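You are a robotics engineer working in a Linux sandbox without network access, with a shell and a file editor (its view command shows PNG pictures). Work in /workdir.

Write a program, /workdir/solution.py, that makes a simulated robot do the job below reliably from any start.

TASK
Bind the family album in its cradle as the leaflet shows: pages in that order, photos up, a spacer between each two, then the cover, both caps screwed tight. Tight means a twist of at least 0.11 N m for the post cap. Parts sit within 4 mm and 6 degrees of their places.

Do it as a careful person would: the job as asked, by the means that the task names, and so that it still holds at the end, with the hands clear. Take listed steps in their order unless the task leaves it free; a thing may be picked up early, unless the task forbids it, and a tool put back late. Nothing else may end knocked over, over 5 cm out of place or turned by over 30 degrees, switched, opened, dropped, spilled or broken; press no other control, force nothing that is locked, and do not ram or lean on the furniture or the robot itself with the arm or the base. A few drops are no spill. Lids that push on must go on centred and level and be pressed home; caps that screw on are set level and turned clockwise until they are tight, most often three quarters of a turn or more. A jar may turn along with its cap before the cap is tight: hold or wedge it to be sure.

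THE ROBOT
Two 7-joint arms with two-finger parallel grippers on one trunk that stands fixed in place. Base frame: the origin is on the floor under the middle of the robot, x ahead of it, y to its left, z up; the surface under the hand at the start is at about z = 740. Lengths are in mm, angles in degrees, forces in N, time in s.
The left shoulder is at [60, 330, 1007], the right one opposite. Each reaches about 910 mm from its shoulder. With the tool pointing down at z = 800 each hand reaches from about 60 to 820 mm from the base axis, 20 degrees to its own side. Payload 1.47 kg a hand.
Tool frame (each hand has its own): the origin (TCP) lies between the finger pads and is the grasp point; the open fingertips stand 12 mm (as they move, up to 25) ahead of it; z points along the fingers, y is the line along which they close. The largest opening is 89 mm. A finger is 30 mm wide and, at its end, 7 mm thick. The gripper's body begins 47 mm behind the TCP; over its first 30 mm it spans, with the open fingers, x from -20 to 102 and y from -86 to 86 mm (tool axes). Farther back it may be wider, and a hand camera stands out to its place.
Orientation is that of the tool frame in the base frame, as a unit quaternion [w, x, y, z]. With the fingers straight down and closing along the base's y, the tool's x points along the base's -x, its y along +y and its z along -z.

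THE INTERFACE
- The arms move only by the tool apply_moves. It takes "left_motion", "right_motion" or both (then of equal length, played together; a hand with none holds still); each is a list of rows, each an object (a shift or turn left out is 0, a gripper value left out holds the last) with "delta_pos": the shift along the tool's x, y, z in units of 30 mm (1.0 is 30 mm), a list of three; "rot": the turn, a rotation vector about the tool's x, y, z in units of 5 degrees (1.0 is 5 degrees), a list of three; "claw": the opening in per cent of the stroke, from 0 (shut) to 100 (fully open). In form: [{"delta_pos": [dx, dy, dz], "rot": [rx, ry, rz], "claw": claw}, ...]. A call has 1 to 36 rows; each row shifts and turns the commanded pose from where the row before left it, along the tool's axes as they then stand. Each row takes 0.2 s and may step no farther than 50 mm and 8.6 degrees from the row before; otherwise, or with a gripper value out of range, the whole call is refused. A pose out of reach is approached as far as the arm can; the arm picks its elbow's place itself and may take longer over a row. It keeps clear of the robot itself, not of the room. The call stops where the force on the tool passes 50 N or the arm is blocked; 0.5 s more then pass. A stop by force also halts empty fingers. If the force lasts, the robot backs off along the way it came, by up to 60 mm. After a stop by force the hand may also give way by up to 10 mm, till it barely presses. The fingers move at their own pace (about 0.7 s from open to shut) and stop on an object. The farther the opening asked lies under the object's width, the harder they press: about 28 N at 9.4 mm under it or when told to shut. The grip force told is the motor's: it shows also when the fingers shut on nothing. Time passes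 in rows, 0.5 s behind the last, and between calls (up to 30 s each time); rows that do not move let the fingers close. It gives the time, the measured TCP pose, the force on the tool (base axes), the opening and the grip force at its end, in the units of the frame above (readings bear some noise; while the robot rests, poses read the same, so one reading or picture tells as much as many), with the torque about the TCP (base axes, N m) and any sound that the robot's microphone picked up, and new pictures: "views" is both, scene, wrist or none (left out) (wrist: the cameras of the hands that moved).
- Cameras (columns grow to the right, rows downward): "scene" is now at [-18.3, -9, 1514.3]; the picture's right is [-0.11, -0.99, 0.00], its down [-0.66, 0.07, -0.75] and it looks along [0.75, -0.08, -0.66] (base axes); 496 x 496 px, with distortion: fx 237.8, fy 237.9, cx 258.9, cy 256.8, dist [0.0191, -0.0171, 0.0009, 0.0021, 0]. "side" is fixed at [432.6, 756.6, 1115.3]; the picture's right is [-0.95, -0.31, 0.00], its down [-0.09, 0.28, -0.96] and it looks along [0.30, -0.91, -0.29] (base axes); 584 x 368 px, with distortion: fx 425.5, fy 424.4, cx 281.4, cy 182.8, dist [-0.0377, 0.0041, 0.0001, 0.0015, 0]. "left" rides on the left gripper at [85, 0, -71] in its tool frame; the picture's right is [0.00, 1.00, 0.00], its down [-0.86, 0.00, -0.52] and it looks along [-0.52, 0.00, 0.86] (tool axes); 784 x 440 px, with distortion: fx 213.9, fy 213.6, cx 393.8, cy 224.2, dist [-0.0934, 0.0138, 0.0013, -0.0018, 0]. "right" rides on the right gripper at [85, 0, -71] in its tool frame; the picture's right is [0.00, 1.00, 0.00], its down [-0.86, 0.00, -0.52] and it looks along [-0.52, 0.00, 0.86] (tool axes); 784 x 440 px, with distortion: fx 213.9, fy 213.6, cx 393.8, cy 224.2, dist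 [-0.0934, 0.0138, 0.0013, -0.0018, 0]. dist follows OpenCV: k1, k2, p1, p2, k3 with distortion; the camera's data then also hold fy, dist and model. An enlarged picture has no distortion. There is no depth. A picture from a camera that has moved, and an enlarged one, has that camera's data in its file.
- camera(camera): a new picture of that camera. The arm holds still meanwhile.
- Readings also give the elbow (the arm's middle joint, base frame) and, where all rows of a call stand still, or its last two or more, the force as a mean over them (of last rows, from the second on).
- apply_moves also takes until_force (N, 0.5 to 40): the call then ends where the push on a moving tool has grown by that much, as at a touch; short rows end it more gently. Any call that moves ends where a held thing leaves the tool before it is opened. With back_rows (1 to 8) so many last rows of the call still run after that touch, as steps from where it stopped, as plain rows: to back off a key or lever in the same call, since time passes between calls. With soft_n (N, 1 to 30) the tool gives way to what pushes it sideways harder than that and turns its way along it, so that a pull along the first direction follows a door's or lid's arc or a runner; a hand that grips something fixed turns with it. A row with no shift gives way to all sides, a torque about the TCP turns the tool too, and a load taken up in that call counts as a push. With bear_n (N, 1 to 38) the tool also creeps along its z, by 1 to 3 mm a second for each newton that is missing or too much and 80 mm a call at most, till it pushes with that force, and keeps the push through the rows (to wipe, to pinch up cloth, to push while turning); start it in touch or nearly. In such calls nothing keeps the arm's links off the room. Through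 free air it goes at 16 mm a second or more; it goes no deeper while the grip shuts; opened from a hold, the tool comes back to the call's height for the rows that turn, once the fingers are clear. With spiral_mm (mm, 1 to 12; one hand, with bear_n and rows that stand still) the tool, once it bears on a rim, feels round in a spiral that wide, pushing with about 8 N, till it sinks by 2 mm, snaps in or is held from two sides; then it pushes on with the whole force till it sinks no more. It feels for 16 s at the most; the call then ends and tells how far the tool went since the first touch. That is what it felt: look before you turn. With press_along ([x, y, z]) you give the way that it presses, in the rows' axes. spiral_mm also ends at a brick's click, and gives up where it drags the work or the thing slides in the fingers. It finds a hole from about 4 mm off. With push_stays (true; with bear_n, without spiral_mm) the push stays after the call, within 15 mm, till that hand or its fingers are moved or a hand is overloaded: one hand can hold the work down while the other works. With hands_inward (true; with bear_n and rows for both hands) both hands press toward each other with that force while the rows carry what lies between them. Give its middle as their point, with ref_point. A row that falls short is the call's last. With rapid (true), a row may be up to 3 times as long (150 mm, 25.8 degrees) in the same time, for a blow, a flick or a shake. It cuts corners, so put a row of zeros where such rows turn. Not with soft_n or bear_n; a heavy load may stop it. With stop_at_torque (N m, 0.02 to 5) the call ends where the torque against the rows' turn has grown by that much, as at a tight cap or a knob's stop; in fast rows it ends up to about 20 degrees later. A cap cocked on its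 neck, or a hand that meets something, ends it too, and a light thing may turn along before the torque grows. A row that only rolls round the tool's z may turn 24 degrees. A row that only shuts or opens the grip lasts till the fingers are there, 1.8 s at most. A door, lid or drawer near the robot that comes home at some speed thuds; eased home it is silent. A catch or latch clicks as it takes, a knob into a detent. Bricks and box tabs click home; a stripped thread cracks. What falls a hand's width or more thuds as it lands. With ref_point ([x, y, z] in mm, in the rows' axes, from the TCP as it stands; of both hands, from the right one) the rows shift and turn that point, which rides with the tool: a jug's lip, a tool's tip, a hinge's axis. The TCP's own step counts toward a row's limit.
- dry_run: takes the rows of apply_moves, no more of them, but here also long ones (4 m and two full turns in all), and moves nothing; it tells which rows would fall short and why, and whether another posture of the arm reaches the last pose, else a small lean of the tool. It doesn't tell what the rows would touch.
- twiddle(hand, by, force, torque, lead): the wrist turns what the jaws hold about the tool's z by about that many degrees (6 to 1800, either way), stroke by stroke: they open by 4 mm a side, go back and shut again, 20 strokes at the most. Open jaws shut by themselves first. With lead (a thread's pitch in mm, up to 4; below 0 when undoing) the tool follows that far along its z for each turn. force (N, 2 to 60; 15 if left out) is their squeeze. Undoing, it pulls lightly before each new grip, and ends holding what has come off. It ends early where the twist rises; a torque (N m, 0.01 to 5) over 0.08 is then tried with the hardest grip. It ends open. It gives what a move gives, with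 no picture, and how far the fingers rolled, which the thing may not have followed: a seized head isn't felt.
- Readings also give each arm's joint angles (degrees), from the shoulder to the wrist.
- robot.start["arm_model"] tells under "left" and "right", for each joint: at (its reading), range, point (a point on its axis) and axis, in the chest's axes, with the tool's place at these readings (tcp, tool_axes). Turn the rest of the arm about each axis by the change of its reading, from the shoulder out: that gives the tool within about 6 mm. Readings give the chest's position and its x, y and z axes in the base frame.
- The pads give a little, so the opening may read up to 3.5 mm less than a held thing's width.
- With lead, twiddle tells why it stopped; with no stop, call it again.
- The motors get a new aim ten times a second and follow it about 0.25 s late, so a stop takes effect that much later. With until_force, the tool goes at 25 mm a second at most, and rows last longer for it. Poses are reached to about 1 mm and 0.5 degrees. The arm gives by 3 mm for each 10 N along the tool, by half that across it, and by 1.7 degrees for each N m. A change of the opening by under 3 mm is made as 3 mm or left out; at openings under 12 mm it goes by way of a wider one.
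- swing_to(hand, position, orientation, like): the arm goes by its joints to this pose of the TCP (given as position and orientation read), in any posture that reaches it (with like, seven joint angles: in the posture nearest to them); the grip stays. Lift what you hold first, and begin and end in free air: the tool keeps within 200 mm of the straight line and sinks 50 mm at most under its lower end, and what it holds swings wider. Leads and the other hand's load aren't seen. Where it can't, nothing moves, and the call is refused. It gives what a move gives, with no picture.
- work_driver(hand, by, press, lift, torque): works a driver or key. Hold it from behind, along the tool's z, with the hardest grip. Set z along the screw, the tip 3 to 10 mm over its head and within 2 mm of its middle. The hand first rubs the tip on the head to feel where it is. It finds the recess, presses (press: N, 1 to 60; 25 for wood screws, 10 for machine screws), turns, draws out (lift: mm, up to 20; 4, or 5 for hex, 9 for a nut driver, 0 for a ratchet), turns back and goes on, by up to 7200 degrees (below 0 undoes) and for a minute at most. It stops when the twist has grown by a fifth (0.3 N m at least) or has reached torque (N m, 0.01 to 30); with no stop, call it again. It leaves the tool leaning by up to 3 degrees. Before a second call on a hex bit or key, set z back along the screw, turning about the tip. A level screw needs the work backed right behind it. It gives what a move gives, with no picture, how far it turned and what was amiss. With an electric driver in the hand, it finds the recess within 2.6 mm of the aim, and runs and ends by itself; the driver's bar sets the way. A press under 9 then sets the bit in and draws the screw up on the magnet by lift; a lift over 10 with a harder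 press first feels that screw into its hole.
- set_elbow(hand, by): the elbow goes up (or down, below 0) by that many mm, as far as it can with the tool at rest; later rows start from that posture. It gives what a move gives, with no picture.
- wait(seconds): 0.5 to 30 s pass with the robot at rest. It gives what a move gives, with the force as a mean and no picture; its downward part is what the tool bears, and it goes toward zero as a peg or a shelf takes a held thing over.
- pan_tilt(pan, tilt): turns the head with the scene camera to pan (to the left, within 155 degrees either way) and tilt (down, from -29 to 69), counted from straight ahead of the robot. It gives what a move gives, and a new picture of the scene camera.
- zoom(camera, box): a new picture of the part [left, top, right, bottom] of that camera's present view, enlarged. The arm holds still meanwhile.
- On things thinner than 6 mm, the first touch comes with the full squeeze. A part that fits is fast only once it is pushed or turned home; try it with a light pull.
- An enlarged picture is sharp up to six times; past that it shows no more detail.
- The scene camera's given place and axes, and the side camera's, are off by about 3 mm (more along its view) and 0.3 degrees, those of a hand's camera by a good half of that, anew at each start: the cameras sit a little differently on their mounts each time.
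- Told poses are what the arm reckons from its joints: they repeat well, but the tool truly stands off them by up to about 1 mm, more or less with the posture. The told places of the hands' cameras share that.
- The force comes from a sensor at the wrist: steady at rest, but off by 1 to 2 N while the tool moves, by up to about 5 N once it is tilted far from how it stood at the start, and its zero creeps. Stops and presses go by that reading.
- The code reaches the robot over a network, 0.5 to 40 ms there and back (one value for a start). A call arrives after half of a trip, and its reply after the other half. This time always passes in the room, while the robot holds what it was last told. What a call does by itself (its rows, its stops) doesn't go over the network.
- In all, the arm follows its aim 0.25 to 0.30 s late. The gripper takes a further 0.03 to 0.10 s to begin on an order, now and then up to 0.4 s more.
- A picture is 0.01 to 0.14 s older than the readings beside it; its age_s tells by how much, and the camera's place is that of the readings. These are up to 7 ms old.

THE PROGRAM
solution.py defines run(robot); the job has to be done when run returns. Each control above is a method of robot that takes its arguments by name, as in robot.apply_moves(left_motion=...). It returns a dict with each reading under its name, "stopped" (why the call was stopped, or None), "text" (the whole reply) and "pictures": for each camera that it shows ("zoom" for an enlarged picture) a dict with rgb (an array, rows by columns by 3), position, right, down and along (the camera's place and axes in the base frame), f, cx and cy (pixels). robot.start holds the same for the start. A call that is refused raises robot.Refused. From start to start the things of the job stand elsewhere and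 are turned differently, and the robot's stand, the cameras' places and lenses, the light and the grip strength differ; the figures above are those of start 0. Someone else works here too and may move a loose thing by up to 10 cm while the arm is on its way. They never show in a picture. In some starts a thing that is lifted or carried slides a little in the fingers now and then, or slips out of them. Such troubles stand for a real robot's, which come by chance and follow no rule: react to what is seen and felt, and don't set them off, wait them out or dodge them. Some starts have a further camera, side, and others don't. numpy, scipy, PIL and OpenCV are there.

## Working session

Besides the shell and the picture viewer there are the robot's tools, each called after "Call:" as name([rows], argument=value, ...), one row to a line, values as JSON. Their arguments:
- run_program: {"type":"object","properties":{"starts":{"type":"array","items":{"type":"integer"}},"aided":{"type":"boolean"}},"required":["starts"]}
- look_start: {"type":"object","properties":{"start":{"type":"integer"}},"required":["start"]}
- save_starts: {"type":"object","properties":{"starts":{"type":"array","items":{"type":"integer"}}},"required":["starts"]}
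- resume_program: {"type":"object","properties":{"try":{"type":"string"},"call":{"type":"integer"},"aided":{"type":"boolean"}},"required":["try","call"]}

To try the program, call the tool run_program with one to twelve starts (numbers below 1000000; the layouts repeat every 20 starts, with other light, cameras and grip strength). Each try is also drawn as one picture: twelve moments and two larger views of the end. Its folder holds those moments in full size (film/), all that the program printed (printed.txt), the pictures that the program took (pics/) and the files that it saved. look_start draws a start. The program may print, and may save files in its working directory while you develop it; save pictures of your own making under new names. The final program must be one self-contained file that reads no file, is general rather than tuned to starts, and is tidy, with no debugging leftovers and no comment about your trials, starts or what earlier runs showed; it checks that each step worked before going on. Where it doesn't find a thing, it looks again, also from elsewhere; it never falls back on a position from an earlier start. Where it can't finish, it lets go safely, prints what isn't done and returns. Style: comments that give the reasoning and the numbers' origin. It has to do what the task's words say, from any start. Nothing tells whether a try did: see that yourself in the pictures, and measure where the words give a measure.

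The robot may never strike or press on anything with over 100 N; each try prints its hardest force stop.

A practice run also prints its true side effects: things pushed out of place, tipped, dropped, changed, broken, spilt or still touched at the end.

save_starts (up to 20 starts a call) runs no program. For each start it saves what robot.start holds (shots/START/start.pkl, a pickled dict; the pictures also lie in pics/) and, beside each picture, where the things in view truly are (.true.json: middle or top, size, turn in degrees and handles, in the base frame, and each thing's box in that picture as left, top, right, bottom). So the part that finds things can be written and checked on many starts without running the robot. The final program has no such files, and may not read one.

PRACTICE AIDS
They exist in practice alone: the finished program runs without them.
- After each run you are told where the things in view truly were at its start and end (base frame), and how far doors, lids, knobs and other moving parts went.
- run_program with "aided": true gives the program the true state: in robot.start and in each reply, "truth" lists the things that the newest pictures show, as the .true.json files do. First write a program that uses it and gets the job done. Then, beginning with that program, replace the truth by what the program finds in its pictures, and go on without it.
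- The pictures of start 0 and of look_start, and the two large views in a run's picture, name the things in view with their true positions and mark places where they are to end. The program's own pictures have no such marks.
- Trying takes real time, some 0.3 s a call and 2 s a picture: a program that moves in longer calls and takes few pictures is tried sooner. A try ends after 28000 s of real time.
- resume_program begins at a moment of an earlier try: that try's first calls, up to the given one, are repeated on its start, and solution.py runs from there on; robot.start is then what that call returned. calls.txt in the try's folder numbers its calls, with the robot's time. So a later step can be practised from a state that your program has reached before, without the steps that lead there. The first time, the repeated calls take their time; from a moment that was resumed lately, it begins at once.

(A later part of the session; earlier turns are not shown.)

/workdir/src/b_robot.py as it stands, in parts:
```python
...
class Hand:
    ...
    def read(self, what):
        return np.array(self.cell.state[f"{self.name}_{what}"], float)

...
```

```bash
cd /workdir; cat src/g_small.py src/dev.py; cat src/x7.py; cat lg.sh; cat stats.py; cat hz.py off.py
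```

```text
    # ------------------------------------------------------------ spacers and caps

    def support(self, point):
        """The height of what lies under a point: the album, the tray's floor or the table."""
        x, y, _ = self.spine.inverse() @ point
        if abs(x) < 70 and -168 < y < 20:
            return self.stack_top
        if np.abs((self.tray.inverse() @ point)[:2]).max() < 100:
            return TRAY_FLOOR
        return TABLE

    def lookouts(self):
        """Where to look for a small part: the tray, then the table all round.  After
        trouble the album comes first, since nothing may be left lying on it."""
        album = self.spine.at_height(self.stack_top) @ [0, -50, 0]
        if self.again:
            yield album
        yield self.tray.p
        for view in itertools.islice(self.overviews(), 2):
            self.tray = self.see_tray(view) or self.tray
            yield self.tray.p
        for x, y in ((-130, 120), (-130, 330), (60, 420), (60, 140), (-130, -80)):
            yield np.array([album[0] + x, album[1] + y, TABLE])

    def find_parts(self, finder):
        """Look down with the left hand, spot by spot, till the finder sees parts."""
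        hand = self.left
        if self.again:
            self.view_album()
        self.park(self.right)
        for spot in self.lookouts():
            lookout = overhead(hand, spot, 260)
            if hand.aim.R[2, 2] > -0.6:
                self.park(hand)
            hand.rise(lookout.p[2])
            hand.move(lookout, width=STROKE)
            view = self.cell.look("left", spot, 170)
            found = finder(view, spot)
            if found:
                if np.linalg.norm((found[0].p - self.tray.p)[:2]) < 200:
                    tray = locate(view, TRAY, self.tray, 100, 30, 4, (4, 4, 0, 0, 0, 3), pale_wood)
                    self.tray = tray or self.tray
                return found
        raise Trouble("it cannot be found")

    def roomiest(self, grasps, width, held, others):
        """Of grasps in their order of liking, the first that keeps 3 mm off the tray's rim
        and rails and off other parts.  After trouble the order changes."""
        rim = [(-97, s, 97, s) for s in (-97, 97)] + [(s, -97, s, 97) for s in (-97, 97)]
        rails = [(x, -94, x, 94) for x in RAILS]
        obstacles = rods(self.tray, 3, *rim) + rods(self.tray, 4, *rails) + others
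        return max(grasps, key=lambda grasp: min(room(grasp, width, held, obstacles), 3 + self.again))

    def pick(self, part, grasp, width, least_depth):
        """Take a small part with the left hand; tells how deep its fingers got."""
        hand = self.left
        hand.move(grasp.shifted(14 * Z), speed=80)
        if hand.move(grasp, until_force=4):
            hand.move(hand.aim.shifted(3 * Z), hand.aim.shifted(0.3 * Z))
        depth = part.p[2] - (hand.pose @ [[-15, 0, TIP], [15, 0, TIP]])[:, 2].min()
        DBG(depth)
        if depth < least_depth:
            raise Trouble("the fingers met something beside it")
        hand.grip(0)
        self.check_hold(hand, width, "it")
        hand.load, hand.way_back = hand.pose.inverse() @ part, [hand.aim]
        hand.carry(hand.aim.shifted(25 * Z), speed=60)
        hand.rise(POST_TIP + 60)
        hand.way_back.append(hand.aim)
        self.check_hold(hand, width, "it")
        return depth

    def see_spacers(self, view, spot):
        """Grey bars; their holes tell them from the fingers and from shadows."""
        found = []
        for score, pose in scan(view, STRIP, Pose(spot + SPACER * Z), 170, 2.5, spread(90, 2.5), GREY, count=6):
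            pose, share = refine(view, STRIP, pose, (3, 3, 6, 0, 0, 3), 5, GREY)
            DBG(score, share, pose, scan(view, HOLES, pose, 2, 0.7)[0][0])
            if score > 0.35 and share > 0.75 and scan(view, HOLES, pose, 2, 0.7)[0][0] > 0.56:
                found.append(Pose(pose.p, turn(Z, (heading(pose.R[:, 0]) + 90) % 180 - 90)))
        return found

    def take_spacer(self):
        hand = self.left
        strip, *others = self.find_parts(self.see_spacers)
        others = [rod for other in others for rod in rods(other, SPACER_WIDTH / 2, (-58, 0, 58, 0))]

        def grasp(lean, shift=0):
            """Deep between the tray's rails, or else down to whatever it lies on."""
            point = strip @ [shift, 0, 0]
            point[2] = max(point[2] - SPACER - 7.5, self.support(point) + 0.3)
            return pinch(point, heading(strip.R[:, 0]), lean)

        lean = hand.least_lean(grasp, lambda lean: pinch(self.spine.p + 15 * Z, heading(self.spine.R[:, 0]), lean))
        hand.move(grasp(lean).shifted([-20, 0, 45]), width=36)
        view = self.cell.look("left", strip @ STRIP.rim, 20)
        strip = locate(view, HOLED_STRIP, strip, 12, 4, 1.5, (3, 3, 5, 0, 4, 3), GREY, least=0.35)
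        if strip is None:
            raise Trouble("it has moved")
        on_rails = np.abs((strip @ PAIR)[:, 2] - RAIL_TOP - SPACER).max() < 2.5
        if on_rails:
            strip = upright(strip, RAIL_TOP + SPACER)
        grasps = [grasp(lean, shift) for shift in sorted(spread(24, 3), key=abs)]
        best = self.roomiest(grasps, 36, SPACER_WIDTH, others)
        if self.pick(strip, best, SPACER_WIDTH, 1.5) > 6:
            if on_rails:
                self.vacant = self.tray.inverse() @ strip
        elif self.vacant is not None:
            place = self.tray @ Pose([RAILS.mean(), self.vacant.p[1], SPACER]) @ hand.load.inverse()
            hand.way_back = [place, place.shifted(12 * Z), place.at_height(hand.aim.p[2])]
            raise Trouble("it is held by the very tips, and goes back on the rails for a deeper grip")

    def see_held_spacer(self, reach):
        hand = self.left
        guess = hand.pose @ hand.load
        view = self.cell.look("left", guess @ STRIP.rim, 12)
        found = locate(view, HOLED_STRIP, guess, (reach, 2), 0, 1, (3, 1, 3, 0, 4, 1), GREY, guess.R, 0.3)
        if found is None:
            raise Trouble("it cannot be seen in the hand")
        hand.load = hand.pose.inverse() @ found

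    def add_spacer(self):
        hand = self.left

        def place(z, x=0, y=0):
            return self.spine.at_height(z + SPACER) @ Pose([x, y, 0]) @ hand.load.inverse()

        if self.let_go:
            self.let_go = False   # if this second look fails too, it is taken up again
            hand.move(overhead(hand, self.spine.p, 200), width=STROKE)
        else:
            self.take_spacer()
            lookout = place(POST_TIP + 30, -60, 24)
            hand.carry(lookout)
            self.see_posts("left", 12)
            self.see_held_spacer(10)
            self.line_up(place, lambda: self.see_held_spacer(5))
            # The fingertips stand up to 8 mm below it.
            goal = place(self.stack_top + 9)
            touched = hand.move(goal, speed=15, until_force=3)
            DBG(touched, hand.pose.p - goal.p)
            if hand.pose.p[2] > place(POST_TIP - 2).p[2]:
                raise Trouble("it does not go over the posts")
            self.check_hold(hand, SPACER_WIDTH, "it")
            hand.load, self.let_go = None, True
            hand.grip(SPACER_WIDTH + 5)
            hand.move(hand.aim.shifted(30 * Z), speed=80)
            hand.move(lookout.shifted(-14 * Y), width=60)
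        self.check_stack(hand, STRIP, SPACER, GREY)

    def see_caps(self, view, spot):
        found = []
        top = self.support(spot) + CAP_HEIGHT
        for score, pose in scan(view, CAP, Pose(spot).at_height(top), 170, 2.5, tint=BRASS, count=4, apart=17):
            pose, share = refine(view, CAP, pose, (3, 3, 0, 0, 0, 0), 4, BRASS)
            ray = pose.p - view.pose.p
            # On the cover it would lie higher, and so nearer to the camera.
            point = next(point for z in (self.stack_top, TRAY_FLOOR, TABLE)
                         for point in [view.pose.p + ray * (z + CAP_HEIGHT - view.pose.p[2]) / ray[2]]
                         if self.support(point) >= z)
            DBG(score, share, point)
            bound = any(np.linalg.norm((self.spine @ PAIR[i] - point)[:2]) < 12 for i in self.capped)
            if score > 0.45 and share > 0.75 and not bound:
                found.append(Pose(point))
        return found

    def see_cap_face(self, guess, reach):
        view = self.cell.look("left", guess.p, reach + 16)
        cap = locate(view, CAP, guess, reach, 0, 1, (2, 2, 0, 0, 0, 0), BRASS)
        if cap is None:
            raise Trouble("it is not where it was")
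        return refine(view, CAP_FACE, cap, (1, 1, 0, 0, 0, 0), 1, BRASS)[0]

    def turning_lean(self, post):
        facing = self.left.azimuth(post)
        return self.left.least_lean(*[lambda lean, way=way: pinch(post, facing + way, lean, 8) for way in (-45, 45)])

    def find_upright_cap(self):
        """A cap that stands bore down, and the other one as an obstacle.  From above, one
        that has fallen shows its bore or its oblong side; it is tipped on till it stands."""
        hand = self.left
        for _ in range(6):
            cap, *others = self.find_parts(self.see_caps)
            others = [rod for other in others for rod in rods(other, CAP_WIDTH / 2, (0, 0, 0, 0))]
            hand.move(overhead(hand, cap.p, 200))
            view = self.cell.look("left", cap.p, 30)
            round_, face = scan(view, CAP, cap, 8, 0.7, tint=BRASS)[0]
            oblong, side = scan(view, CAP_SIDE, cap, 8, 1, spread(90, 5), BRASS)[0]
            bore = scan(view, BORE, face, 1, 0.5)[0][0]
            DBG(round_, oblong, bore, face, side)
            if max(round_, oblong) < 0.4:
                raise Trouble("it has moved")
            if oblong > round_:
                self.tumble(side, (0, 180, 90, -90), others, lying=True)
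            elif bore > 0.45:
                self.tumble(Pose(face.p, self.tray.R), sorted(spread(90, 15), key=abs), others)
            else:
                return face, others
        raise Trouble("it does not come to stand bore down")

    def tumble(self, cap, ways, others, lying=False):
        """Take a cap, tip it forward by 75 degrees (its balance is at 61) and set it down on
        the tray's free floor.  One that lies wedged is taken by its faces and only moved."""
        hand = self.left
        foot = cap.at_height(self.support(cap.p) + 0.5).p
        facing = hand.azimuth(foot)
        ways = [way for way in np.add(ways, heading(cap.R[:, 0])) if level(way) @ level(facing) > -0.5]

        def grasp(way, ahead):
            lean = hand.least_lean(lambda lean: pinch(foot, way, lean, ahead), least=-10)
            return pinch(foot, way, lean, ahead)

        best = self.roomiest([grasp(way, ahead) for way in ways for ahead in (6, 12, 0, -12)],
                             32, CAP_HEIGHT if lying else CAP_WIDTH, others)
        hand.move(best.shifted(50 * Z), width=32)
        by_faces = lying and abs(best.R[:, 1] @ cap.R[:, 0]) > 0.7
        self.pick(cap, best, CAP_HEIGHT if by_faces else CAP_WIDTH, 6)
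        middle = best.inverse() @ (foot + ((CAP_WIDTH if lying else CAP_HEIGHT) / 2 - 0.5) * Z)
        spots = self.tray.at_height(TRAY_FLOOR + 11.5) @ [[-52, y, 0] for y in (0, 45, -45)]
        spot = max(spots, key=lambda spot: min([60] + [np.linalg.norm(spot[:2] - rod[0]) for rod in others]))
        tipped = downward(heading(self.tray.R[:, 0]), 65)
        place = Pose(spot - tipped @ middle, tipped)
        hand.carry(place.shifted(80 * Z), place.shifted(25 * Z))
        hand.move(place, until_force=3)
        hand.load = None
        hand.grip(hand.width + 8)
        hand.move(hand.aim.shifted(45 * Z), overhead(hand, spot, 260), speed=120)
        self.park(hand)

    def take_cap(self, post):
        """The cap sits 8 mm behind the fingers' middle, where there is room for that."""
        hand = self.left
        cap, others = self.find_upright_cap()
        along = hand.azimuth(cap.p) if self.support(cap.p) != TRAY_FLOOR else heading(self.tray.R[:, 0])

        def grasp(lean, way=0, ahead=8):
            return pinch(cap.p - (CAP_HEIGHT - 3) * Z, along + way, lean, ahead)

        def best():
            return self.roomiest([grasp(lean, way, ahead) for way in sorted(spread(90, 15), key=abs)
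                                  for ahead in (8, 11, 0, -8, -11)], 32, CAP_WIDTH, others)

        lean = max(self.turning_lean(post), hand.least_lean(grasp))
        hand.move(best().shifted(40 * Z - 10 * level(along)), width=32)
        cap = self.see_cap_face(cap, 8)
        grasp = best()
        self.pick(Pose(cap.p, turn(Z, heading(grasp.R[:, 0]))), grasp, CAP_WIDTH, 5)

    def see_held_cap(self):
        """It can only slide down between the pads, which its bearing from the camera shows."""
        hand = self.left
        guess = hand.pose @ hand.load
        found = locate(self.cell.look("left", guess.p, 22), CAP_FACE, guess, (6, 1.5), 0, 0.7,
                       (0, 1, 2, 0, 0, 0), BRASS, guess.R[:, ::-1], 0.4)
        if found is None or (hand.pose.inverse() @ found.p)[2] > TIP - 1:
            raise Trouble("it has slid in the fingers")
        hand.load = hand.pose.inverse() @ found

    def set_cap(self, index):
        """The cap's bore takes the post from about 1 mm off and then sinks by 2.5 to 4.5 mm.
        A first touch beside the bore tells the tip's height; then feel for the bore."""
        hand = self.left
        facing = turn(Z, hand.azimuth(self.spine @ PAIR[index]))

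        def place(z, off):
            post = Pose(self.spine @ PAIR[index] + facing @ off, facing)
            return post.at_height(z + CAP_HEIGHT) @ hand.load.inverse()

        def touch(off):
            """Where the cap's top comes to rest."""
            hand.move(hand.aim.at_height(place(POST_TIP + 4, off).p[2]), place(POST_TIP + 3, off), speed=60)
            hand.move(place(POST_TIP - 7, off), speed=10, until_force=2.5)
            self.see_held_cap()
            return (hand.pose @ hand.load).p

        hand.carry(place(POST_TIP + 25, -50 * X))
        self.see_posts("left", 8, PAIR[index:index + 1])
        self.see_held_cap()
        hand.move(place(POST_TIP + 12, 5.5 * Y))
        on_tip = touch(5.5 * Y)[2]   # off toward a pad, where the push cannot tilt it
        DBG(on_tip - POST_TIP - CAP_HEIGHT)
        if abs(on_tip - POST_TIP - CAP_HEIGHT) > 3:
            raise Trouble("its post is not where it was seen")
        rings = [radius * level(way) for radius in (1.3, 2.4) for way in (180, 0, 120, 300, 60, 240)]
        for off in [0 * X] + rings:
            cap = touch(off - 0.6 * X)   # the view from beyond the post errs about so much
            DBG(off, on_tip - cap[2], cap - self.spine @ PAIR[index])
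            if 1.5 < on_tip - cap[2] < 6:
                hand.load, self.let_go = None, True
                return cap
        raise Trouble("it does not go on its post")

    def add_cap(self, index):
        hand = self.left
        post = self.spine @ PAIR[index]
        if self.let_go:
            self.let_go = False   # unless it is still there, it has to be fetched again
            self.view_album()
            self.park(self.right)
            top = (self.spine @ Pose(PAIR[index])).at_height(SHOULDER + CAP_HEIGHT + 1.5)
            hand.move(overhead(hand, top.p, 200), width=CAP_WIDTH + 8)
            axis, self.let_go = self.see_cap_face(top, 5).p, True
            hand.move(pinch(axis + 10 * Z, hand.azimuth(post), self.turning_lean(post), 8))
        else:
            self.take_cap(post)
            axis = self.set_cap(index)
        self.tighten(axis)
        self.capped.append(index)
        hand.move(hand.aim.shifted(40 * Z), speed=80)

    def tighten(self, axis):
        """Turn clockwise, stroke by stroke, till the twist passes 0.15 N m twice running."""
        hand = self.left
        facing, lean = hand.azimuth(axis), self.turning_lean(Pose(axis).at_height(POST_TIP).p)
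        axis = Pose(axis).at_height(self.stack_top + 3.5).p

        def stroke(start, end):
            ways = np.linspace(start, end, int(abs(end - start) / 8) + 2)
            return [pinch(axis, facing + way, lean, 8) for way in ways]

        def way():
            return (heading(hand.aim.R[:, 0]) - facing + 180) % 360 - 180

        half = 60 if max(hand.stretch(pose) for pose in stroke(60, -60)) < EASY_STRETCH + 5 else 45
        stopped = False
        for count in range(30):   # the thread takes a good four turns
            hand.grip(CAP_WIDTH + 8)
            hand.move(*stroke(way(), half), spin=43)
            hand.grip(0)
            self.check_hold(hand, CAP_WIDTH, "it")
            before, stopped = stopped, hand.move(*stroke(half, -half)[1:], spin=43, stop_at_torque=0.15)
            DBG(count, stopped, way(), hand.read("ft_force"))
            if before and stopped and way() > half - 20:
                # The pads slide at about 0.2 N m, so a last short pull cannot overdo it.
                hand.move(*stroke(way(), way() - 25)[1:], spin=43)
                hand.grip(CAP_WIDTH + 8)
                return
        raise Trouble("it does not get tight")


def run(robot):
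    job = Job(robot)
    steps = [("reading the leaflet and finding the album", job.get_ready), ("page 1", job.add_sheet)]
    for page in (2, 3, 4):
        steps += [(f"spacer {page - 1}", job.add_spacer), (f"page {page}", job.add_sheet)]
    # The far cap comes first: the hand reaches over the near post to turn it.
    steps += [("the cover", job.add_sheet), ("squaring the album in its cradle", job.square_up),
              ("the far cap", lambda: job.add_cap(1)), ("the near cap", lambda: job.add_cap(0)),
              ("the last check of the album's place", job.square_up)]
    while steps and job.attempt(*steps[0]):
        steps.pop(0)
    job.clear()
    print("Not done: " + "; ".join(name for name, _ in steps) if steps else "The album is bound.")

# ---- development hooks
import pickle as _pk, sys as _sys
np.set_printoptions(precision=2,suppress=True,linewidth=170)
_N=[0]; _look=Cell.look; _call=Cell.call
def _look2(self,camera,points,margin):
    v=_look(self,camera,points,margin); _N[0]+=1
    tag='%03d_%s'%(_N[0],globals().get('TAG') or _sys._getframe(1).f_code.co_name); globals()['TAG']=None
    cv2.imwrite(tag+'.jpg',v.rgb[:,:,::-1],[1,95])
    _pk.dump(dict(pic=self.state['pictures']['zoom'],points=np.array(points),pose=(v.pose.p,v.pose.R),camera=camera,state={k:x for k,x in self.state.items() if k not in('pictures','arm_model','text')}),open(tag+'.pkl','wb'))
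    v.tag=tag
    return v
Cell.look=_look2
_LOG=open('log.txt','w'); _C=[0]
def _call2(self,control,**a):
    _C[0]+=1
    r=_call(self,control,**a)
    h=a.get('hand') or ('left' if 'left_motion' in a else 'right' if 'right_motion' in a else None)
    if h:
        s=self.state; f=_sys._getframe(1); names=[]
        while f and len(names)<3:
            if f.f_code.co_name not in('move','grip'): names.append('%s:%d'%(f.f_code.co_name,f.f_lineno))
            f=f.f_back
        _LOG.write('%d t%.0f %s %s p%s q%s F%s T%s w%.1f g%.0f %s %s %s\n'%(_C[0],s['time'],h[0],names[0]+'<'+names[1],s[h+'_position'],[round(x) for x in s[h+'_joint angles']],s[h+'_ft_force'],s[h+'_ft_torque'],s[h+'_width'],s[h+'_grasp_force'],('like%s'%[round(x) for x in a['like']]) if 'like' in a else '',r['stopped'] or '',{k:v for k,v in r.items() if 'sound' in k or 'hear' in k} or '')); _LOG.flush()
    return r
Cell.call=_call2
def tag(t): globals()['TAG']=t
def DBG(*a):
    f=_sys._getframe(1)
    _LOG.write('   #%d %s: %s\n'%(_N[0],f.f_code.co_name,' '.join('%.2f'%x if isinstance(x,(float,np.floating)) else ('p%s r%s'%(x.p,Rotation.from_matrix(x.R).as_rotvec(degrees=True).round(1)) if isinstance(x,Pose) else str(x)) for x in a))); _LOG.flush()

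_fu=Job.find_upright_cap
def _fu2(self):
    if len(self.capped)==1 and not hasattr(self,'sab'):
        self.sab=1
        cap,others=_fu(self)
        self.tumble(Pose(cap.p,self.tray.R),[0],others)
    return _fu(self)
Job.find_upright_cap=_fu2
# lg.sh run from-pattern : compact log
awk -v p="$2" '$0~p{f=1} f' $1/log.txt | grep -v -e ' rise' -e ' swing' | sed 's/ q\[[^]]*\]//; s/<add_sheet:[0-9]*//; s/<run:[0-9]*//; s/(left hand): //; s/; the commanded.*//' | cut -c1-${3:-170}
import sys,re,glob,collections
D=collections.defaultdict(list)
for pat in sys.argv[1:]:
  for d in sorted(glob.glob(pat)):
    L=[l for l in open(d+'/log.txt') if l.lstrip().startswith('#')]
    for i,l in enumerate(L):
        m=re.match(r'\s+#(\d+) (locate: \w+|\w+): ?(?:\[)?([\d.]+),? ([\d.]+)',l) or re.match(r'\s+#(\d+) (locate: \w+) ([\d.]+) ([\d.]+)',l)
        if m and m.group(2) not in('tighten','set_cap','see_rack'):
            D[m.group(2)].append((float(m.group(3)),float(m.group(4)),d.split('/')[-1].replace('_start','/')+'#'+m.group(1)))
for k,v in D.items():
    s=sorted(v); t=sorted(v,key=lambda x:x[1]); n=len(v)
    seen=set(); lo=[]
    for x in s:
        key=x[2].split('#')[0]
        if key not in seen: seen.add(key); lo.append('%.2f/%.2f %s'%x)
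    print('%-24s n%d med %.2f | %s || share %s'%(k,n,s[n//2][0],'; '.join(lo[:5]),'; '.join('%.2f %s'%(x[1],x[2]) for x in t[:3])))
exec(open('off.py').read()); exec(open('src/e_holds.py').read())
import sys as _sys,re,os
LOG=[]
def DBG(*a): LOG.append(a)
RUNS=sorted(glob.glob('runs/029*')+glob.glob('runs/032*')+glob.glob('runs/036*'))
NAMES=('pink','blue','green','yellow','cover')
def logp(d,pat):
    for l in open(d+'/log.txt'):
        m=re.match(r'\s+#(\d+) '+pat+r'.*?p\[([^\]]*)\] r\[([^\]]*)\]',l)
        if m: yield int(m.group(1)),Pose([float(x) for x in m.group(2).split()],Rotation.from_rotvec([float(x) for x in m.group(3).split()],degrees=True).as_matrix()),l
def start(d): return int(d.split('start')[1])
def sheets(d):
    f=sorted(glob.glob(d+'/*see_rack.pkl'))
    if not f: return None
    v=ldv(f[0]); T=rack_truth(start(d)); out={}
    for n in NAMES:
        s=Sheet(n,np.zeros(3),2); 
        sc,p=scan(v,sheet_end(28,4),T[n],10,2)[0]
        out[n]=Sheet(n,sheet_colour(v,p),COVER if n=='cover' else PAGE); out[n].pose=T[n]
    return out
def cast(v,g):
    w=copy.copy(v); w.rgb=np.clip(v.rgb*np.array(g),0,255).astype(np.uint8); w.tones=tones(w.rgb); return w
CASTS=[(1,1,1),(1.25,1.15,1.05),(1.05,1.15,1.25),(.9,.8,.7),(.7,.8,.9)]
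def pmap(f,xs):
    import multiprocessing as mp
    cv2.setNumThreads(1)
    with mp.Pool(os.cpu_count()) as P: return P.map(f,xs,1)
# offline helpers
import pickle,glob,sys
exec(open('/workdir/src/a_geom.py').read()); exec(open('/workdir/src/b_robot.py').read()); exec(open('/workdir/src/c_see.py').read()); exec(open('/workdir/src/x0.py').read().replace('TABLE=740.','').replace('def plan_pick','def old_plan').replace('def observer','def old_obs')); exec(open('/workdir/src/d_things.py').read()); exec(open('/workdir/src/tab.py').read())
np.set_printoptions(precision=2,suppress=True,linewidth=170)
def ldv(f):
    d=pickle.load(open(f if f.endswith('.pkl') else glob.glob(f+'*.pkl')[0],'rb')); v=View(d['pic'],d['camera'])
    if 'pose' in d: v.pose=Pose(*d['pose'])
    pass; v.d=d; return v
def hp(v,h):
    s=v.d['state']; w,x,y,z=s[h+'_orientation']; return Pose(s[h+'_position'],Rotation.from_quat([x,y,z,w]).as_matrix())
def draw(v,polys=(),pts=(),sc=1,im=None):
    if im is None: im=cv2.resize(v.rgb[:,:,::-1],None,fx=sc,fy=sc,interpolation=cv2.INTER_CUBIC)
    for P in polys:
        cv2.polylines(im,[np.round(((v.project(P)+.5)*sc-.5)*16).astype(np.int32)],True,(0,255,0),1,cv2.LINE_AA,4)
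    for p in pts:
        cv2.drawMarker(im,tuple(int(round(x)) for x in (v.project(p)+.5)*sc-.5),(255,0,255),cv2.MARKER_CROSS,9,1)
    return im
OUT=np.array([[-90,-65,0],[-90,65,0],[90,65,0],[90,-65,0.]])
def rectify(v,frame,ra,rb,res,grid=0):
    A,B=np.meshgrid(np.arange(ra[0],ra[1],res),np.arange(rb[1],rb[0],-res))
    uv=v.project(frame@np.stack([A,B,0*A],-1)).astype(np.float32)
    im=cv2.remap(v.rgb[:,:,::-1].copy(),uv[...,0],uv[...,1],cv2.INTER_CUBIC)
    if grid:
        ov=im.copy()
        for x in range(int(np.ceil(ra[0]/grid))*grid,int(ra[1]),grid):
            c=int(round((x-ra[0])/res)); cv2.line(ov,(c,0),(c,im.shape[0]),(255,255,0),1)
            for q in(im,ov): cv2.putText(q,str(x),(c+1,10),0,0.33,(0,255,255),1)
        for x in range(int(np.ceil(rb[0]/grid))*grid,int(rb[1]),grid):
            c=int(round((rb[1]-x)/res)); cv2.line(ov,(0,c),(im.shape[1],c),(255,255,0),1)
            for q in(im,ov): cv2.putText(q,str(x),(1,c-1),0,0.33,(0,255,255),1)
        im=cv2.addWeighted(im,0.7,ov,0.3,0)
    return im
def tru(run,name):
    T=pickle.load(open(run+'/T.pkl','rb')); return sorted([t for t in T if t['name']==name],key=lambda t:t['centre'])
def hcat(ims):
    h=max(i.shape[0] for i in ims); return np.hstack([cv2.copyMakeBorder(i,0,h-i.shape[0],0,2,0) for i in ims])
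def vcat(ims):
    w=max(i.shape[1] for i in ims); return np.vstack([cv2.copyMakeBorder(i,0,2,0,w-i.shape[1],0) for i in ims])
def DBG(*a): print('[%s]'%' '.join('%.2f'%x for x in a),end='')
import json
def layout(s):
    T={}
    for f in glob.glob(f'/workdir/shots/{s%20}/pics/*.true.json'):
        for t in json.load(open(f))['things']:
            if 'size' in t: T[(t['name'],tuple(t['centre']))]=t
    return [T[k] for k in sorted(T)]
def rack_truth(s):
    L=layout(s); pg=[t for t in L if t['name']=='album page']; cv=[t for t in L if t['name']=='album cover']
    yaw=pg[0]['yaw']; out={}
    for n,t in zip(('green','pink','yellow','blue','cover'),pg+cv):
        p=standing(0,0,5 if n!='cover' else 0.5).turned(Z,yaw); p.p=np.array(t['centre'],float); p=p.shifted(p.R[:,2]*(-0.5 if t['size'][2]>4 else 1)); out[n]=p
    return out
def hue(c):
    c=np.asarray(c); u=c[...,1]/2**.5; v=(c[...,1]+2*c[...,2])/6**.5
    return np.degrees(np.arctan2(v,u)),np.hypot(u,v)
def fc(c): h,s=hue(c); return '%.1f/%4.0f/%.2f'%(c[0],h,s)
```

```bash
cd /workdir; cat t14.py; ls runs/036_start16 | head -80; cat runs/036_start16/printed.txt | head -30; sh lg.sh runs/036_start16 'see_spacers' 150 | head -30
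```

```text
exec(open('hz.py').read())
def truth_strips(s):
    return [t for t in layout(s) if 'spacer' in t['name']]
GREYS={'old':GREY,'new':tinted((4.87,0.12,0.11),0.55,0.2),'new2':tinted((4.9,0.12,0.11),0.5,0.2)}
def one(d):
    out=[]
    T=truth_strips(start(d))
    fs=sorted(glob.glob(d+'/*find_part.pkl'))
    for f in fs[:3]:
        v=ldv(f); spot=v.d['points']
        for ci,g in enumerate(CASTS[:1]):
          w=cast(v,g)
          for name,G in GREYS.items():
            r=[]
            for score,pose in scan(w,STRIP,Pose(spot+SPACER*Z),170,2.5,spread(90,2.5),G,count=3):
                pose,share=refine(w,STRIP,pose,(3,3,6,0,0,3),5,G)
                true=min(np.linalg.norm(np.array(t['centre'][:2])-pose.p[:2]) for t in T)<8
                p2,sh2=refine(w,HOLES,pose,(1,1,0,0,0,1),1.5)
                sc2=scan(w,HOLES,pose,2,0.7)[0][0]
                r.append('%s%.2f/%.2f h%.2f/%.2f'%('T' if true else 'f',score,share,sc2,sh2))
            out.append('%s c%d %-4s %s'%(f[5:-14],ci,name,'  '.join(r)))
    return out
for o in pmap(one,[r for r in RUNS if start(r) in (17,19,14,3,9,16,0,12)]):
    for l in o: print(l)
001_overviews.jpg
001_overviews.pkl
002_see_leaflet.jpg
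002_see_leaflet.pkl
003_overviews.jpg
003_overviews.pkl
004_overviews.jpg
004_overviews.pkl
005_calibrate.jpg
005_calibrate.pkl
006_calibrate.jpg
006_calibrate.pkl
007_calibrate.jpg
007_calibrate.pkl
008_calibrate.jpg
008_calibrate.pkl
009_calibrate.jpg
009_calibrate.pkl
010_calibrate.jpg
010_calibrate.pkl
011_overviews.jpg
011_overviews.pkl
012_see_rack.jpg
012_see_rack.pkl
013_draw_sheet.jpg
013_draw_sheet.pkl
014_pass_sheet.jpg
014_pass_sheet.pkl
015_see_posts.jpg
015_see_posts.pkl
016_see_holes.jpg
016_see_holes.pkl
017_see_holes.jpg
017_see_holes.pkl
018_see_holes.jpg
018_see_holes.pkl
019_see_holes.jpg
019_see_holes.pkl
020_check_stack.jpg
020_check_stack.pkl
021_find_parts.jpg
021_find_parts.pkl
022_take_spacer.jpg
022_take_spacer.pkl
023_see_posts.jpg
023_see_posts.pkl
024_see_held_spacer.jpg
024_see_held_spacer.pkl
025_view_album.jpg
025_view_album.pkl
026_find_parts.jpg
026_find_parts.pkl
027_find_parts.jpg
027_find_parts.pkl
028_take_spacer.jpg
028_take_spacer.pkl
029_see_posts.jpg
029_see_posts.pkl
030_see_held_spacer.jpg
030_see_held_spacer.pkl
031_view_album.jpg
031_view_album.pkl
032_find_parts.jpg
032_find_parts.pkl
033_find_parts.jpg
033_find_parts.pkl
034_take_spacer.jpg
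034_take_spacer.pkl
035_see_posts.jpg
035_see_posts.pkl
036_see_held_spacer.jpg
036_see_held_spacer.pkl
037_view_album.jpg
037_view_album.pkl
038_find_parts.jpg
038_find_parts.pkl
039_find_parts.jpg
039_find_parts.pkl
040_take_spacer.jpg
040_take_spacer.pkl
spacer 1: it cannot be seen in the hand
spacer 1: it cannot be seen in the hand
spacer 1: it cannot be seen in the hand
spacer 1: it cannot be seen in the hand
spacer 1: it cannot be seen in the hand
spacer 1: it cannot be seen in the hand
spacer 1: it cannot be seen in the hand
spacer 1: it cannot be seen in the hand
Not done: spacer 1; page 2; spacer 2; page 3; spacer 3; page 4; the cover; squaring the album in its cradle; the far cap; the near cap; the last check of the album's place
   #21 see_spacers: 0.55 0.91 p[577.35 278.44 756.63] r[  0.    0.  -13.2] 0.89
   #21 see_spacers: 0.52 0.95 p[564.22 224.39 757.94] r[  0.    0.  -13.3] 0.83
   #21 see_spacers: 0.51 0.95 p[551.76 171.05 757.98] r[  0.    0.  -13.2] 0.83
   #21 see_spacers: 0.43 0.77 p[603.69 272.51 755.29] r[  0.    0.  -13.1] 0.24
   #21 see_spacers: 0.40 0.73 p[557.46 283.23 755.85] r[  0.    0.  -13.2] 0.09
   #21 see_spacers: 0.36 0.77 p[584.28 219.76 757.2 ] r[  0.    0.  -13.2] 0.06
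   #21 locate: find_parts 0.55 0.78 p[541.81 229.02 755.  ] r[  0.    0.  -12.8] moved p[-6.77 -7.55  0.  ] r[ 0.   0.  -0.8]
77 t126 l take_spacer:1201<add_spacer:1238 p[557.6, 278.6, 814.1] F[0.5, 0.2, -0.1] T[-0.05, 0.07, -0.01] w36.4 g0   
   #22 locate: take_spacer 0.44 1.00 p[576.85 277.85 758.87] r[ -0.1  -1.1 -13.3] moved p[-0.35 -0.68  2.23] r[-0.  -1.1 -0.1]
79 t127 l pick:1163<take_spacer:1211 p[576.8, 278.4, 785.2] F[0.9, 0.3, -0.1] T[-0.04, 0.12, -0.01] w36.4 g0   
80 t128 l pick:1164<take_spacer:1211 p[577.3, 278.0, 771.0] F[0.6, 0.5, -0.1] T[-0.06, 0.08, 0.0] w36.4 g0   
   #22 pick: 11.03
81 t129 l pick:1170<take_spacer:1211 p[577.4, 278.1, 771.2] F[0.5, 0.3, 0.2] T[-0.03, 0.06, 0.0] w21.6 g28   
82 t130 l carry:249<pick:1173 p[576.5, 278.3, 796.1] F[0.3, 0.4, -0.4] T[-0.06, 0.06, -0.01] w21.6 g28   
84 t133 l carry:249<add_spacer:1240 p[499.9, 64.7, 861.2] F[0.1, 0.3, -0.1] T[-0.04, 0.03, -0.01] w21.6 g28   
   #23 find_posts: 0.62 1.00 p[558.29  38.15 814.32] r[0.  0.  1.1]
   #24 locate: see_held_spacer 0.25 0.91 p[498.09  64.49 848.05] r[-0.1 -0.3  0.4] moved p[-1.36  0.19  0.05] r[-0.  -0.2  0. ]
   #24 attempt: TROUBLE spacer 1 it cannot be seen in the hand
88 t138 l put_back:256<clear:762 p[577.0, 278.4, 796.7] F[0.6, 0.3, -0.2] T[-0.04, 0.09, -0.01] w21.6 g28   
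89 t140 l put_back:257<clear:762 p[576.8, 278.3, 771.7] F[0.3, 0.2, -0.1] T[-0.02, 0.05, -0.01] w21.6 g27   
90 t141 l clear:765<attempt:751 p[576.6, 278.3, 771.7] F[0.3, 0.1, -0.1] T[-0.02, 0.04, -0.01] w29.5 g0   
91 t142 l clear:766<attempt:751 p[576.7, 277.9, 841.6] F[0.7, 0.5, 0.3] T[-0.07, 0.11, -0.01] w29.5 g0   
95 t151 r view_album:874<find_parts:1135 p[527.9, -35.5, 923.4] F[0.5, 0.4, 0.6] T[-0.07, 0.08, 0.0] w88.4 g0   
   #25 locate: see_album 0.81 0.98 p[560.78 -36.77 790.  ] r[  0.    0.  -89.7] moved p[-3.05  1.11  0.  ] r[ 0.   0.  -0.7]
100 t159 l find_parts:1142<take_spacer:1191 p[530.4, 11.6, 945.1] F[0.7, 0.4, -0.2] T[-0.05, 0.07, -0.06] w88.7 g0   
   #26 see_spacers: 0.47 0.73 p[706.59 -41.51 796.53] r[ 0.   0.  72.8] 0.30
   #26 see_spacers: 0.42 0.68 p[730.84  30.38 792.84] r[ 0.   0.  72.7] 0.16
   #26 see_spacers: 0.41 0.68 p[715.79 -16.62 793.98] r[ 0.   0.  72.9] 0.29
   #26 see_spacers: 0.41 0.73 p[723.81  10.75 794.57] r[ 0.   0.  72.8] 0.23
   #26 see_spacers: 0.36 0.55 p[ 731.31 -129.75  795.47] r[  0.    0.  -34.2] 0.34
```

```bash
cd /workdir; grep 'tighten:' runs/036_start104/log.txt | grep '#' | cut -c1-100 | head -70; nproc; free -g
```

```text
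   #70 tighten: 0 False -60.02 [0.6 0.3 1.2]
   #70 tighten: 1 False -60.02 [ 1.3 -0.5  1.4]
   #70 tighten: 2 False -60.02 [ 1.  -0.3  1.3]
   #70 tighten: 3 False -60.02 [1.4 0.1 1. ]
   #70 tighten: 4 False -60.02 [0.6 0.7 1.2]
   #70 tighten: 5 False -60.02 [1.1 0.2 1.3]
   #70 tighten: 6 False -60.02 [1.3 0.1 1.3]
   #70 tighten: 7 False -60.02 [1.3 0.6 1.2]
   #70 tighten: 8 False -60.02 [1.8 0.2 1.2]
   #70 tighten: 9 False -60.02 [ 0.8 -0.8  1.4]
   #70 tighten: 10 False -60.02 [-0.9  0.7  1.6]
   #70 tighten: 11 False -60.02 [2.  0.4 1.2]
   #70 tighten: 12 True 46.83 [-0.3  0.7  1.5]
   #70 tighten: 13 True 42.00 [0.2 0.9 1.5]
   #93 tighten: 0 False -59.99 [-0.7  0.2  1.5]
   #93 tighten: 1 False -59.99 [0.3 0.6 1.3]
   #93 tighten: 2 False -59.99 [0.4 0.  1.3]
   #93 tighten: 3 False -59.99 [0.8 0.3 1.1]
   #93 tighten: 4 False -59.99 [0.  0.3 1.6]
   #93 tighten: 5 False -59.99 [-0.5  1.2  1.5]
   #93 tighten: 6 False -59.99 [1.  0.4 1.4]
   #93 tighten: 7 False -59.99 [-0.3  1.1  1.6]
   #93 tighten: 8 False -59.99 [-1.3  1.1  1.6]
   #93 tighten: 9 False -59.99 [-0.5  0.3  1.4]
   #93 tighten: 10 False -59.99 [-0.7  1.1  1.4]
   #93 tighten: 11 False -59.99 [0.4 1.8 1.1]
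   #93 tighten: 12 True 38.69 [-0.3  1.1  1. ]
   #93 tighten: 13 True 37.52 [0.  0.7 0.9]
   #93 tighten: 14 True -26.34 [0.5 0.6 1. ]
   #93 tighten: 15 True 36.26 [0.4 0.5 1.1]
   #93 tighten: 16 True 34.51 [0.1 1.3 1. ]
   #93 tighten: 17 True 35.68 [ 0.5 -0.4  1.2]
   #93 tighten: 18 True 35.79 [0.4 1.2 0.9]
   #93 tighten: 19 True 36.02 [0.4 0.3 1.1]
   #93 tighten: 20 True 3.25 [-0.6  0.7  1.2]
   #93 tighten: 21 True 35.45 [-0.4 -0.1  1.6]
   #93 tighten: 22 True 35.56 [0.8 0.2 0.9]
   #93 tighten: 23 True 34.62 [0.2 1.  1.3]
   #93 tighten: 24 True 33.13 [ 0.  -0.1  1.1]
   #93 tighten: 25 True 35.09 [1.4 0.7 0.8]
   #93 tighten: 26 True 31.74 [ 0.2 -0.5  1.1]
   #93 tighten: 27 True 34.98 [ 0.1 -0.2  1.3]
   #93 tighten: 28 True -28.70 [-0.7 -0.8  1.5]
   #93 tighten: 29 True 33.70 [0.3 0.2 1. ]
   #95 tighten: 0 True -59.21 [0.1 0.4 1.1]
   #95 tighten: 1 True 31.75 [-1.2 -0.3  1.2]
   #95 tighten: 2 True 33.60 [ 0.1 -0.1  1.2]
   #95 tighten: 3 True 31.18 [ 0.2 -0.1  1.1]
   #95 tighten: 4 True 2.57 [ 0.8 -0.4  1. ]
   #95 tighten: 5 True 31.63 [1.8 0.7 1.1]
   #95 tighten: 6 False -59.97 [ 0.2 -0.5  1.2]
   #95 tighten: 7 True 29.10 [0.1 0.4 0.7]
   #95 tighten: 8 True 31.07 [0.3 0.2 0.7]
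   #95 tighten: 9 True 58.36 [ 0.  -0.1  0.9]
2
               total        used        free      shared  buff/cache   available
Mem:               3           0           3           0           0           3
Swap:              0           0           0
```

```bash
cd /workdir; grep 'tighten:' runs/036_start104/log.txt | sed 's/ q\[[^]]*\]//; s/<add_cap:[0-9]*//; s/; the commanded.*//' | cut -c1-190 | sed -n '100,135p'; echo; grep 'tighten:' runs/036_start104/log.txt | sed 's/ q\[[^]]*\]//; s/<add_cap:[0-9]*//; s/; the commanded.*//' | cut -c1-190 | tail -32
```

```text
524 t835 l tighten:1435 p[626.2, 151.8, 835.3] F[0.1, 0.3, 1.3] T[-0.06, 0.02, 0.01] w19.2 g20   
525 t839 l tighten:1437 p[621.5, 139.3, 835.2] F[-0.5, 1.2, 1.5] T[-0.06, -0.02, 0.0] w19.2 g20   
   #93 tighten: 5 False -59.99 [-0.5  1.2  1.5]
526 t840 l tighten:1433 p[621.4, 139.3, 835.1] F[-0.1, 0.6, 1.2] T[-0.08, 0.01, 0.01] w28.0 g0   
527 t844 l tighten:1434 p[626.1, 151.9, 836.0] F[0.1, 0.1, 1.4] T[-0.01, 0.03, -0.01] w28.0 g0   
528 t845 l tighten:1435 p[626.2, 152.1, 835.9] F[-0.1, 0.3, 1.3] T[-0.03, 0.0, 0.01] w19.2 g20   
529 t848 l tighten:1437 p[621.6, 139.1, 835.4] F[1.0, 0.4, 1.4] T[-0.07, 0.0, -0.04] w19.2 g20   
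   #93 tighten: 6 False -59.99 [1.  0.4 1.4]
530 t849 l tighten:1433 p[621.5, 139.1, 835.3] F[0.0, 0.3, 1.3] T[-0.04, 0.01, -0.01] w28.0 g0   
531 t853 l tighten:1434 p[625.9, 153.1, 835.7] F[-0.3, 0.4, 1.1] T[-0.05, -0.03, 0.0] w28.0 g0   
532 t854 l tighten:1435 p[625.5, 151.8, 835.4] F[-0.4, 0.6, 1.2] T[-0.07, -0.03, 0.01] w19.2 g20   
533 t858 l tighten:1437 p[621.4, 139.3, 835.2] F[-0.3, 1.1, 1.6] T[-0.03, -0.01, -0.01] w19.2 g20   
   #93 tighten: 7 False -59.99 [-0.3  1.1  1.6]
534 t859 l tighten:1433 p[621.4, 139.3, 835.2] F[-0.4, 0.2, 1.1] T[-0.02, -0.03, 0.0] w28.0 g0   
535 t863 l tighten:1434 p[626.2, 152.5, 835.5] F[-0.1, 0.4, 1.2] T[-0.04, 0.01, 0.0] w28.0 g0   
536 t864 l tighten:1435 p[626.0, 152.4, 835.2] F[-0.2, 0.1, 1.3] T[-0.05, -0.04, 0.01] w19.2 g20   
537 t868 l tighten:1437 p[621.9, 139.2, 835.1] F[-1.3, 1.1, 1.6] T[-0.08, -0.07, -0.02] w19.2 g20   
   #93 tighten: 8 False -59.99 [-1.3  1.1  1.6]
538 t869 l tighten:1433 p[621.9, 139.2, 835.1] F[-0.7, 0.5, 1.1] T[-0.07, -0.09, -0.01] w28.0 g0   
539 t872 l tighten:1434 p[626.0, 151.5, 835.3] F[-0.7, 0.6, 1.4] T[-0.09, -0.11, 0.0] w28.0 g0   
540 t874 l tighten:1435 p[625.8, 152.0, 835.3] F[-0.8, 0.8, 1.2] T[-0.04, -0.03, -0.01] w19.2 g20   
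541 t878 l tighten:1437 p[621.8, 139.4, 835.3] F[-0.5, 0.3, 1.4] T[-0.06, -0.06, -0.03] w19.2 g20   
   #93 tighten: 9 False -59.99 [-0.5  0.3  1.4]
542 t880 l tighten:1433 p[621.8, 139.6, 835.1] F[-0.6, 0.6, 0.8] T[-0.08, -0.07, -0.01] w28.0 g0   
543 t884 l tighten:1434 p[625.9, 153.1, 835.4] F[-0.3, 0.3, 1.3] T[-0.03, -0.04, -0.01] w28.0 g0   
544 t885 l tighten:1435 p[626.1, 152.0, 835.8] F[-0.1, 0.5, 1.8] T[-0.07, -0.05, 0.0] w19.2 g19   
545 t889 l tighten:1437 p[621.8, 139.3, 835.6] F[-0.7, 1.1, 1.4] T[-0.05, -0.05, -0.02] w19.2 g20   
   #93 tighten: 10 False -59.99 [-0.7  1.1  1.4]
546 t890 l tighten:1433 p[621.8, 139.3, 835.5] F[0.0, 0.5, 1.0] T[-0.06, 0.02, 0.0] w28.0 g0   
547 t894 l tighten:1434 p[626.2, 152.9, 835.7] F[-0.6, 0.7, 1.2] T[-0.1, -0.08, 0.0] w28.0 g0   
548 t894 l tighten:1435 p[626.5, 151.9, 835.6] F[-0.8, 0.6, 1.4] T[-0.04, -0.03, 0.0] w19.2 g20   
549 t898 l tighten:1437 p[621.9, 139.2, 835.3] F[0.4, 1.8, 1.1] T[0.0, 0.02, 0.07] w19.2 g19   
   #93 tighten: 11 False -59.99 [0.4 1.8 1.1]
550 t899 l tighten:1433 p[621.8, 139.0, 835.3] F[0.0, 0.2, 0.8] T[-0.01, 0.02, 0.01] w28.0 g0   
551 t903 l tighten:1434 p[626.2, 152.7, 834.8] F[-0.5, 0.9, 0.9] T[-0.09, -0.07, -0.01] w28.0 g0   
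552 t904 l tighten:1435 p[626.1, 152.1, 835.7] F[-0.5, 0.1, 1.1] T[-0.04, 0.0, 0.01] w19.2 g20   

650 t1062 l tighten:1433 p[628.5, 150.0, 835.5] F[-0.2, 0.1, 0.9] T[-0.02, -0.01, -0.01] w28.0 g0   
651 t1064 l tighten:1434 p[626.5, 154.2, 836.0] F[-0.1, 0.1, 1.0] T[-0.01, -0.01, 0.01] w28.0 g0   
652 t1065 l tighten:1435 p[626.4, 153.9, 835.9] F[-0.3, -0.1, 1.2] T[0.0, -0.02, 0.02] w19.5 g20   
653 t1068 l tighten:1437 p[628.7, 146.0, 835.6] F[0.8, -0.4, 1.0] T[-0.15, 0.06, 0.05] w19.5 g20  stopped in row 10 (left hand): the torque grew by the amount asked
   #95 tighten: 4 True 2.57 [ 0.8 -0.4  1. ]
654 t1069 l tighten:1433 p[628.7, 146.0, 835.5] F[0.0, 0.2, 1.1] T[-0.04, 0.01, 0.0] w28.0 g0   
655 t1071 l tighten:1434 p[626.7, 153.5, 835.5] F[0.0, 0.0, 1.3] T[0.01, 0.01, 0.0] w28.0 g0   
656 t1072 l tighten:1435 p[626.7, 153.6, 835.6] F[-0.1, 0.0, 1.1] T[0.04, 0.01, 0.02] w19.5 g20   
657 t1074 l tighten:1437 p[627.9, 150.0, 835.7] F[1.8, 0.7, 1.1] T[-0.07, 0.02, 0.12] w19.5 g20  stopped in row 6 (left hand): the torque grew by the amount asked
   #95 tighten: 5 True 31.63 [1.8 0.7 1.1]
658 t1075 l tighten:1433 p[627.8, 149.9, 835.6] F[0.2, 0.3, 1.0] T[-0.03, 0.04, 0.01] w28.0 g0   
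659 t1077 l tighten:1434 p[626.2, 152.6, 835.6] F[-0.2, -0.3, 0.9] T[0.04, -0.01, 0.01] w28.0 g0   
660 t1078 l tighten:1435 p[626.1, 152.7, 835.6] F[-0.8, 0.3, 1.0] T[-0.01, 0.03, 0.03] w19.5 g20   
661 t1083 l tighten:1437 p[621.8, 140.0, 835.6] F[0.2, -0.5, 1.2] T[-0.06, 0.0, 0.13] w19.5 g19   
   #95 tighten: 6 False -59.97 [ 0.2 -0.5  1.2]
662 t1084 l tighten:1433 p[621.8, 140.1, 835.6] F[0.0, 0.2, 1.2] T[-0.03, 0.03, 0.01] w28.0 g0   
663 t1088 l tighten:1434 p[626.4, 153.2, 835.1] F[0.0, 0.3, 0.7] T[-0.04, 0.02, 0.0] w28.0 g0   
664 t1089 l tighten:1435 p[626.3, 153.0, 835.4] F[-0.6, 0.1, 1.2] T[-0.01, 0.05, 0.02] w19.5 g20   
665 t1091 l tighten:1437 p[628.2, 149.4, 835.1] F[0.1, 0.4, 0.7] T[-0.05, 0.0, 0.01] w19.5 g20  stopped in row 6 (left hand): the torque grew by the amount asked
   #95 tighten: 7 True 29.10 [0.1 0.4 0.7]
666 t1092 l tighten:1433 p[628.2, 149.4, 835.0] F[0.1, 0.0, 0.6] T[-0.01, 0.05, 0.0] w28.0 g0   
667 t1094 l tighten:1434 p[626.8, 153.8, 835.4] F[-0.3, 0.0, 0.8] T[0.0, -0.03, 0.0] w28.0 g0   
668 t1094 l tighten:1435 p[626.8, 153.4, 835.6] F[-0.4, 0.0, 1.1] T[-0.02, 0.04, 0.0] w19.5 g20   
669 t1096 l tighten:1437 p[627.9, 150.0, 835.7] F[0.3, 0.2, 0.7] T[-0.06, 0.03, 0.04] w19.5 g20  stopped in row 6 (left hand): the torque grew by the amount asked
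   #95 tighten: 8 True 31.07 [0.3 0.2 0.7]
670 t1097 l tighten:1433 p[627.9, 150.0, 835.7] F[0.0, 0.2, 0.8] T[-0.03, 0.01, 0.01] w28.0 g0   
671 t1099 l tighten:1434 p[627.1, 154.0, 835.7] F[0.6, 0.6, 1.4] T[-0.1, 0.06, -0.01] w28.0 g0   
672 t1100 l tighten:1435 p[626.6, 153.6, 835.5] F[-0.1, 0.8, 1.4] T[-0.04, 0.1, 0.03] w19.5 g20   
673 t1101 l tighten:1437 p[626.5, 153.3, 835.5] F[0.0, -0.1, 0.9] T[-0.06, 0.0, 0.07] w19.5 g20  stopped in row 2 (left hand): the torque grew by the amount asked
   #95 tighten: 9 True 58.36 [ 0.  -0.1  0.9]
674 t1102 l tighten:1441 p[628.6, 150.1, 835.7] F[0.4, -0.5, 1.0] T[-0.05, -0.01, 0.08] w19.2 g20   
675 t1103 l tighten:1442 p[628.6, 150.2, 835.7] F[-0.1, 0.2, 1.2] T[-0.03, 0.01, 0.0] w28.0 g0   
```

```bash
cd /workdir; for d in runs/029* runs/032* runs/036*; do python - $d <<'E'
import sys,re
d=sys.argv[1]
L=open(d+'/log.txt').read().split('\n')
g=[int(m.group(1)) for l in L if 'tighten:' in l for m in [re.search(r' g(\d+) ',l)] if m and int(m.group(1))>5]
if not g: g=[int(m.group(1)) for l in L if ' l ' in l for m in [re.search(r' g(\d+) ',l)] if m and int(m.group(1))>5]
out=[]
for i,l in enumerate(L):
    if re.match(r'\s+#\d+ tighten: \d+ True',l):
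        tz=re.search(r'T\[[^,]*,[^,]*, ([^\]]*)\]',L[i-1]).group(1)
        t2=re.search(r'T\[[^,]*,[^,]*, ([^\]]*)\]',L[i+1]).group(1) if 'g0' not in L[i+1] and 'T[' in L[i+1] else ''
        out.append('%s:%s(%s%s)'%(l.split()[2],l.split()[4][:3],tz,' pull '+t2 if t2 else ''))
print(d[5:],sorted(g)[len(g)//2] if g else None,' '.join(out[:7]))
E
done
```

```text
029_start0 28 16:36.(-0.12) 17:19.(-0.15) 18:43.(-0.07 pull 0.01) 12:23.(-0.14) 13:51.(-0.1 pull 0.17)
029_start1 25 
029_start3 24 
029_start5 28 12:20.(-0.1) 13:44.(-0.1 pull 0.18) 12:18.(-0.08) 13:46.(-0.12 pull 0.09)
029_start7 28 12:40.(-0.12) 13:57.(-0.04 pull 0.06) 12:38.(-0.11) 13:58.(0.0 pull 0.1)
029_start8 25 
032_start10 28 12:38.(0.01) 13:52.(-0.06 pull 0.17) 12:26.(-0.12) 13:53.(-0.14 pull 0.03)
032_start11 28 12:31.(-0.08) 13:57.(-0.02 pull 0.01) 12:18.(-0.12) 13:43.(-0.12 pull 0.18)
032_start12 22 12:13.(-0.1) 13:39.(-0.14) 14:57.(-0.07 pull 0.18) 12:19.(-0.09) 13:48.(-0.11 pull 0.02)
032_start13 28 12:42.(-0.06) 13:54.(-0.13 pull 0.2) 12:28.(-0.09) 13:55.(-0.09 pull 0.15)
032_start14 28 12:12.(-0.04) 13:40.(-0.12 pull 0.12) 12:0.8(-0.1) 13:58.(-0.11 pull 0.1)
032_start15 28 12:12.(-0.14) 13:40.(-0.11 pull 0.21) 12:25.(-0.1) 13:55.(-0.06 pull 0.16)
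032_start16 None 
032_start17 19 
032_start18 19 
032_start19 24 
032_start3 28 
032_start9 28 12:29.(-0.01) 13:39.(-0.08) 14:56.(-0.02 pull 0.13) 12:23.(-0.09) 13:57.(-0.11 pull 0.12)
036_start101 None 
036_start102 25 12:23.(-0.11) 13:50.(-0.13 pull 0.07) 12:31.(-0.06) 13:57.(-0.09 pull 0.02)
036_start104 20 12:46.(-0.07) 13:42.(-0.07 pull 0.02) 12:38.(-0.03) 13:37.(0.0) 14:-26(-0.01) 15:36.(0.01) 16:34.(0.03)
036_start16 28 
036_start17 23 12:40.(-0.07) 13:43.(-0.11 pull 0.09) 12:25.(-0.07) 13:52.(-0.11 pull 0.07)
036_start18 22 12:33.(-0.1) 13:54.(-0.09 pull 0.01) 12:37.(-0.09) 13:36.(-0.12) 14:59.(-0.02 pull 0.02)
036_start19 None 
036_start3 28 12:11.(-0.12) 13:38.(-0.11) 14:56.(-0.05 pull 0.18) 12:27.(-0.09) 13:49.(-0.11 pull 0.16)
```

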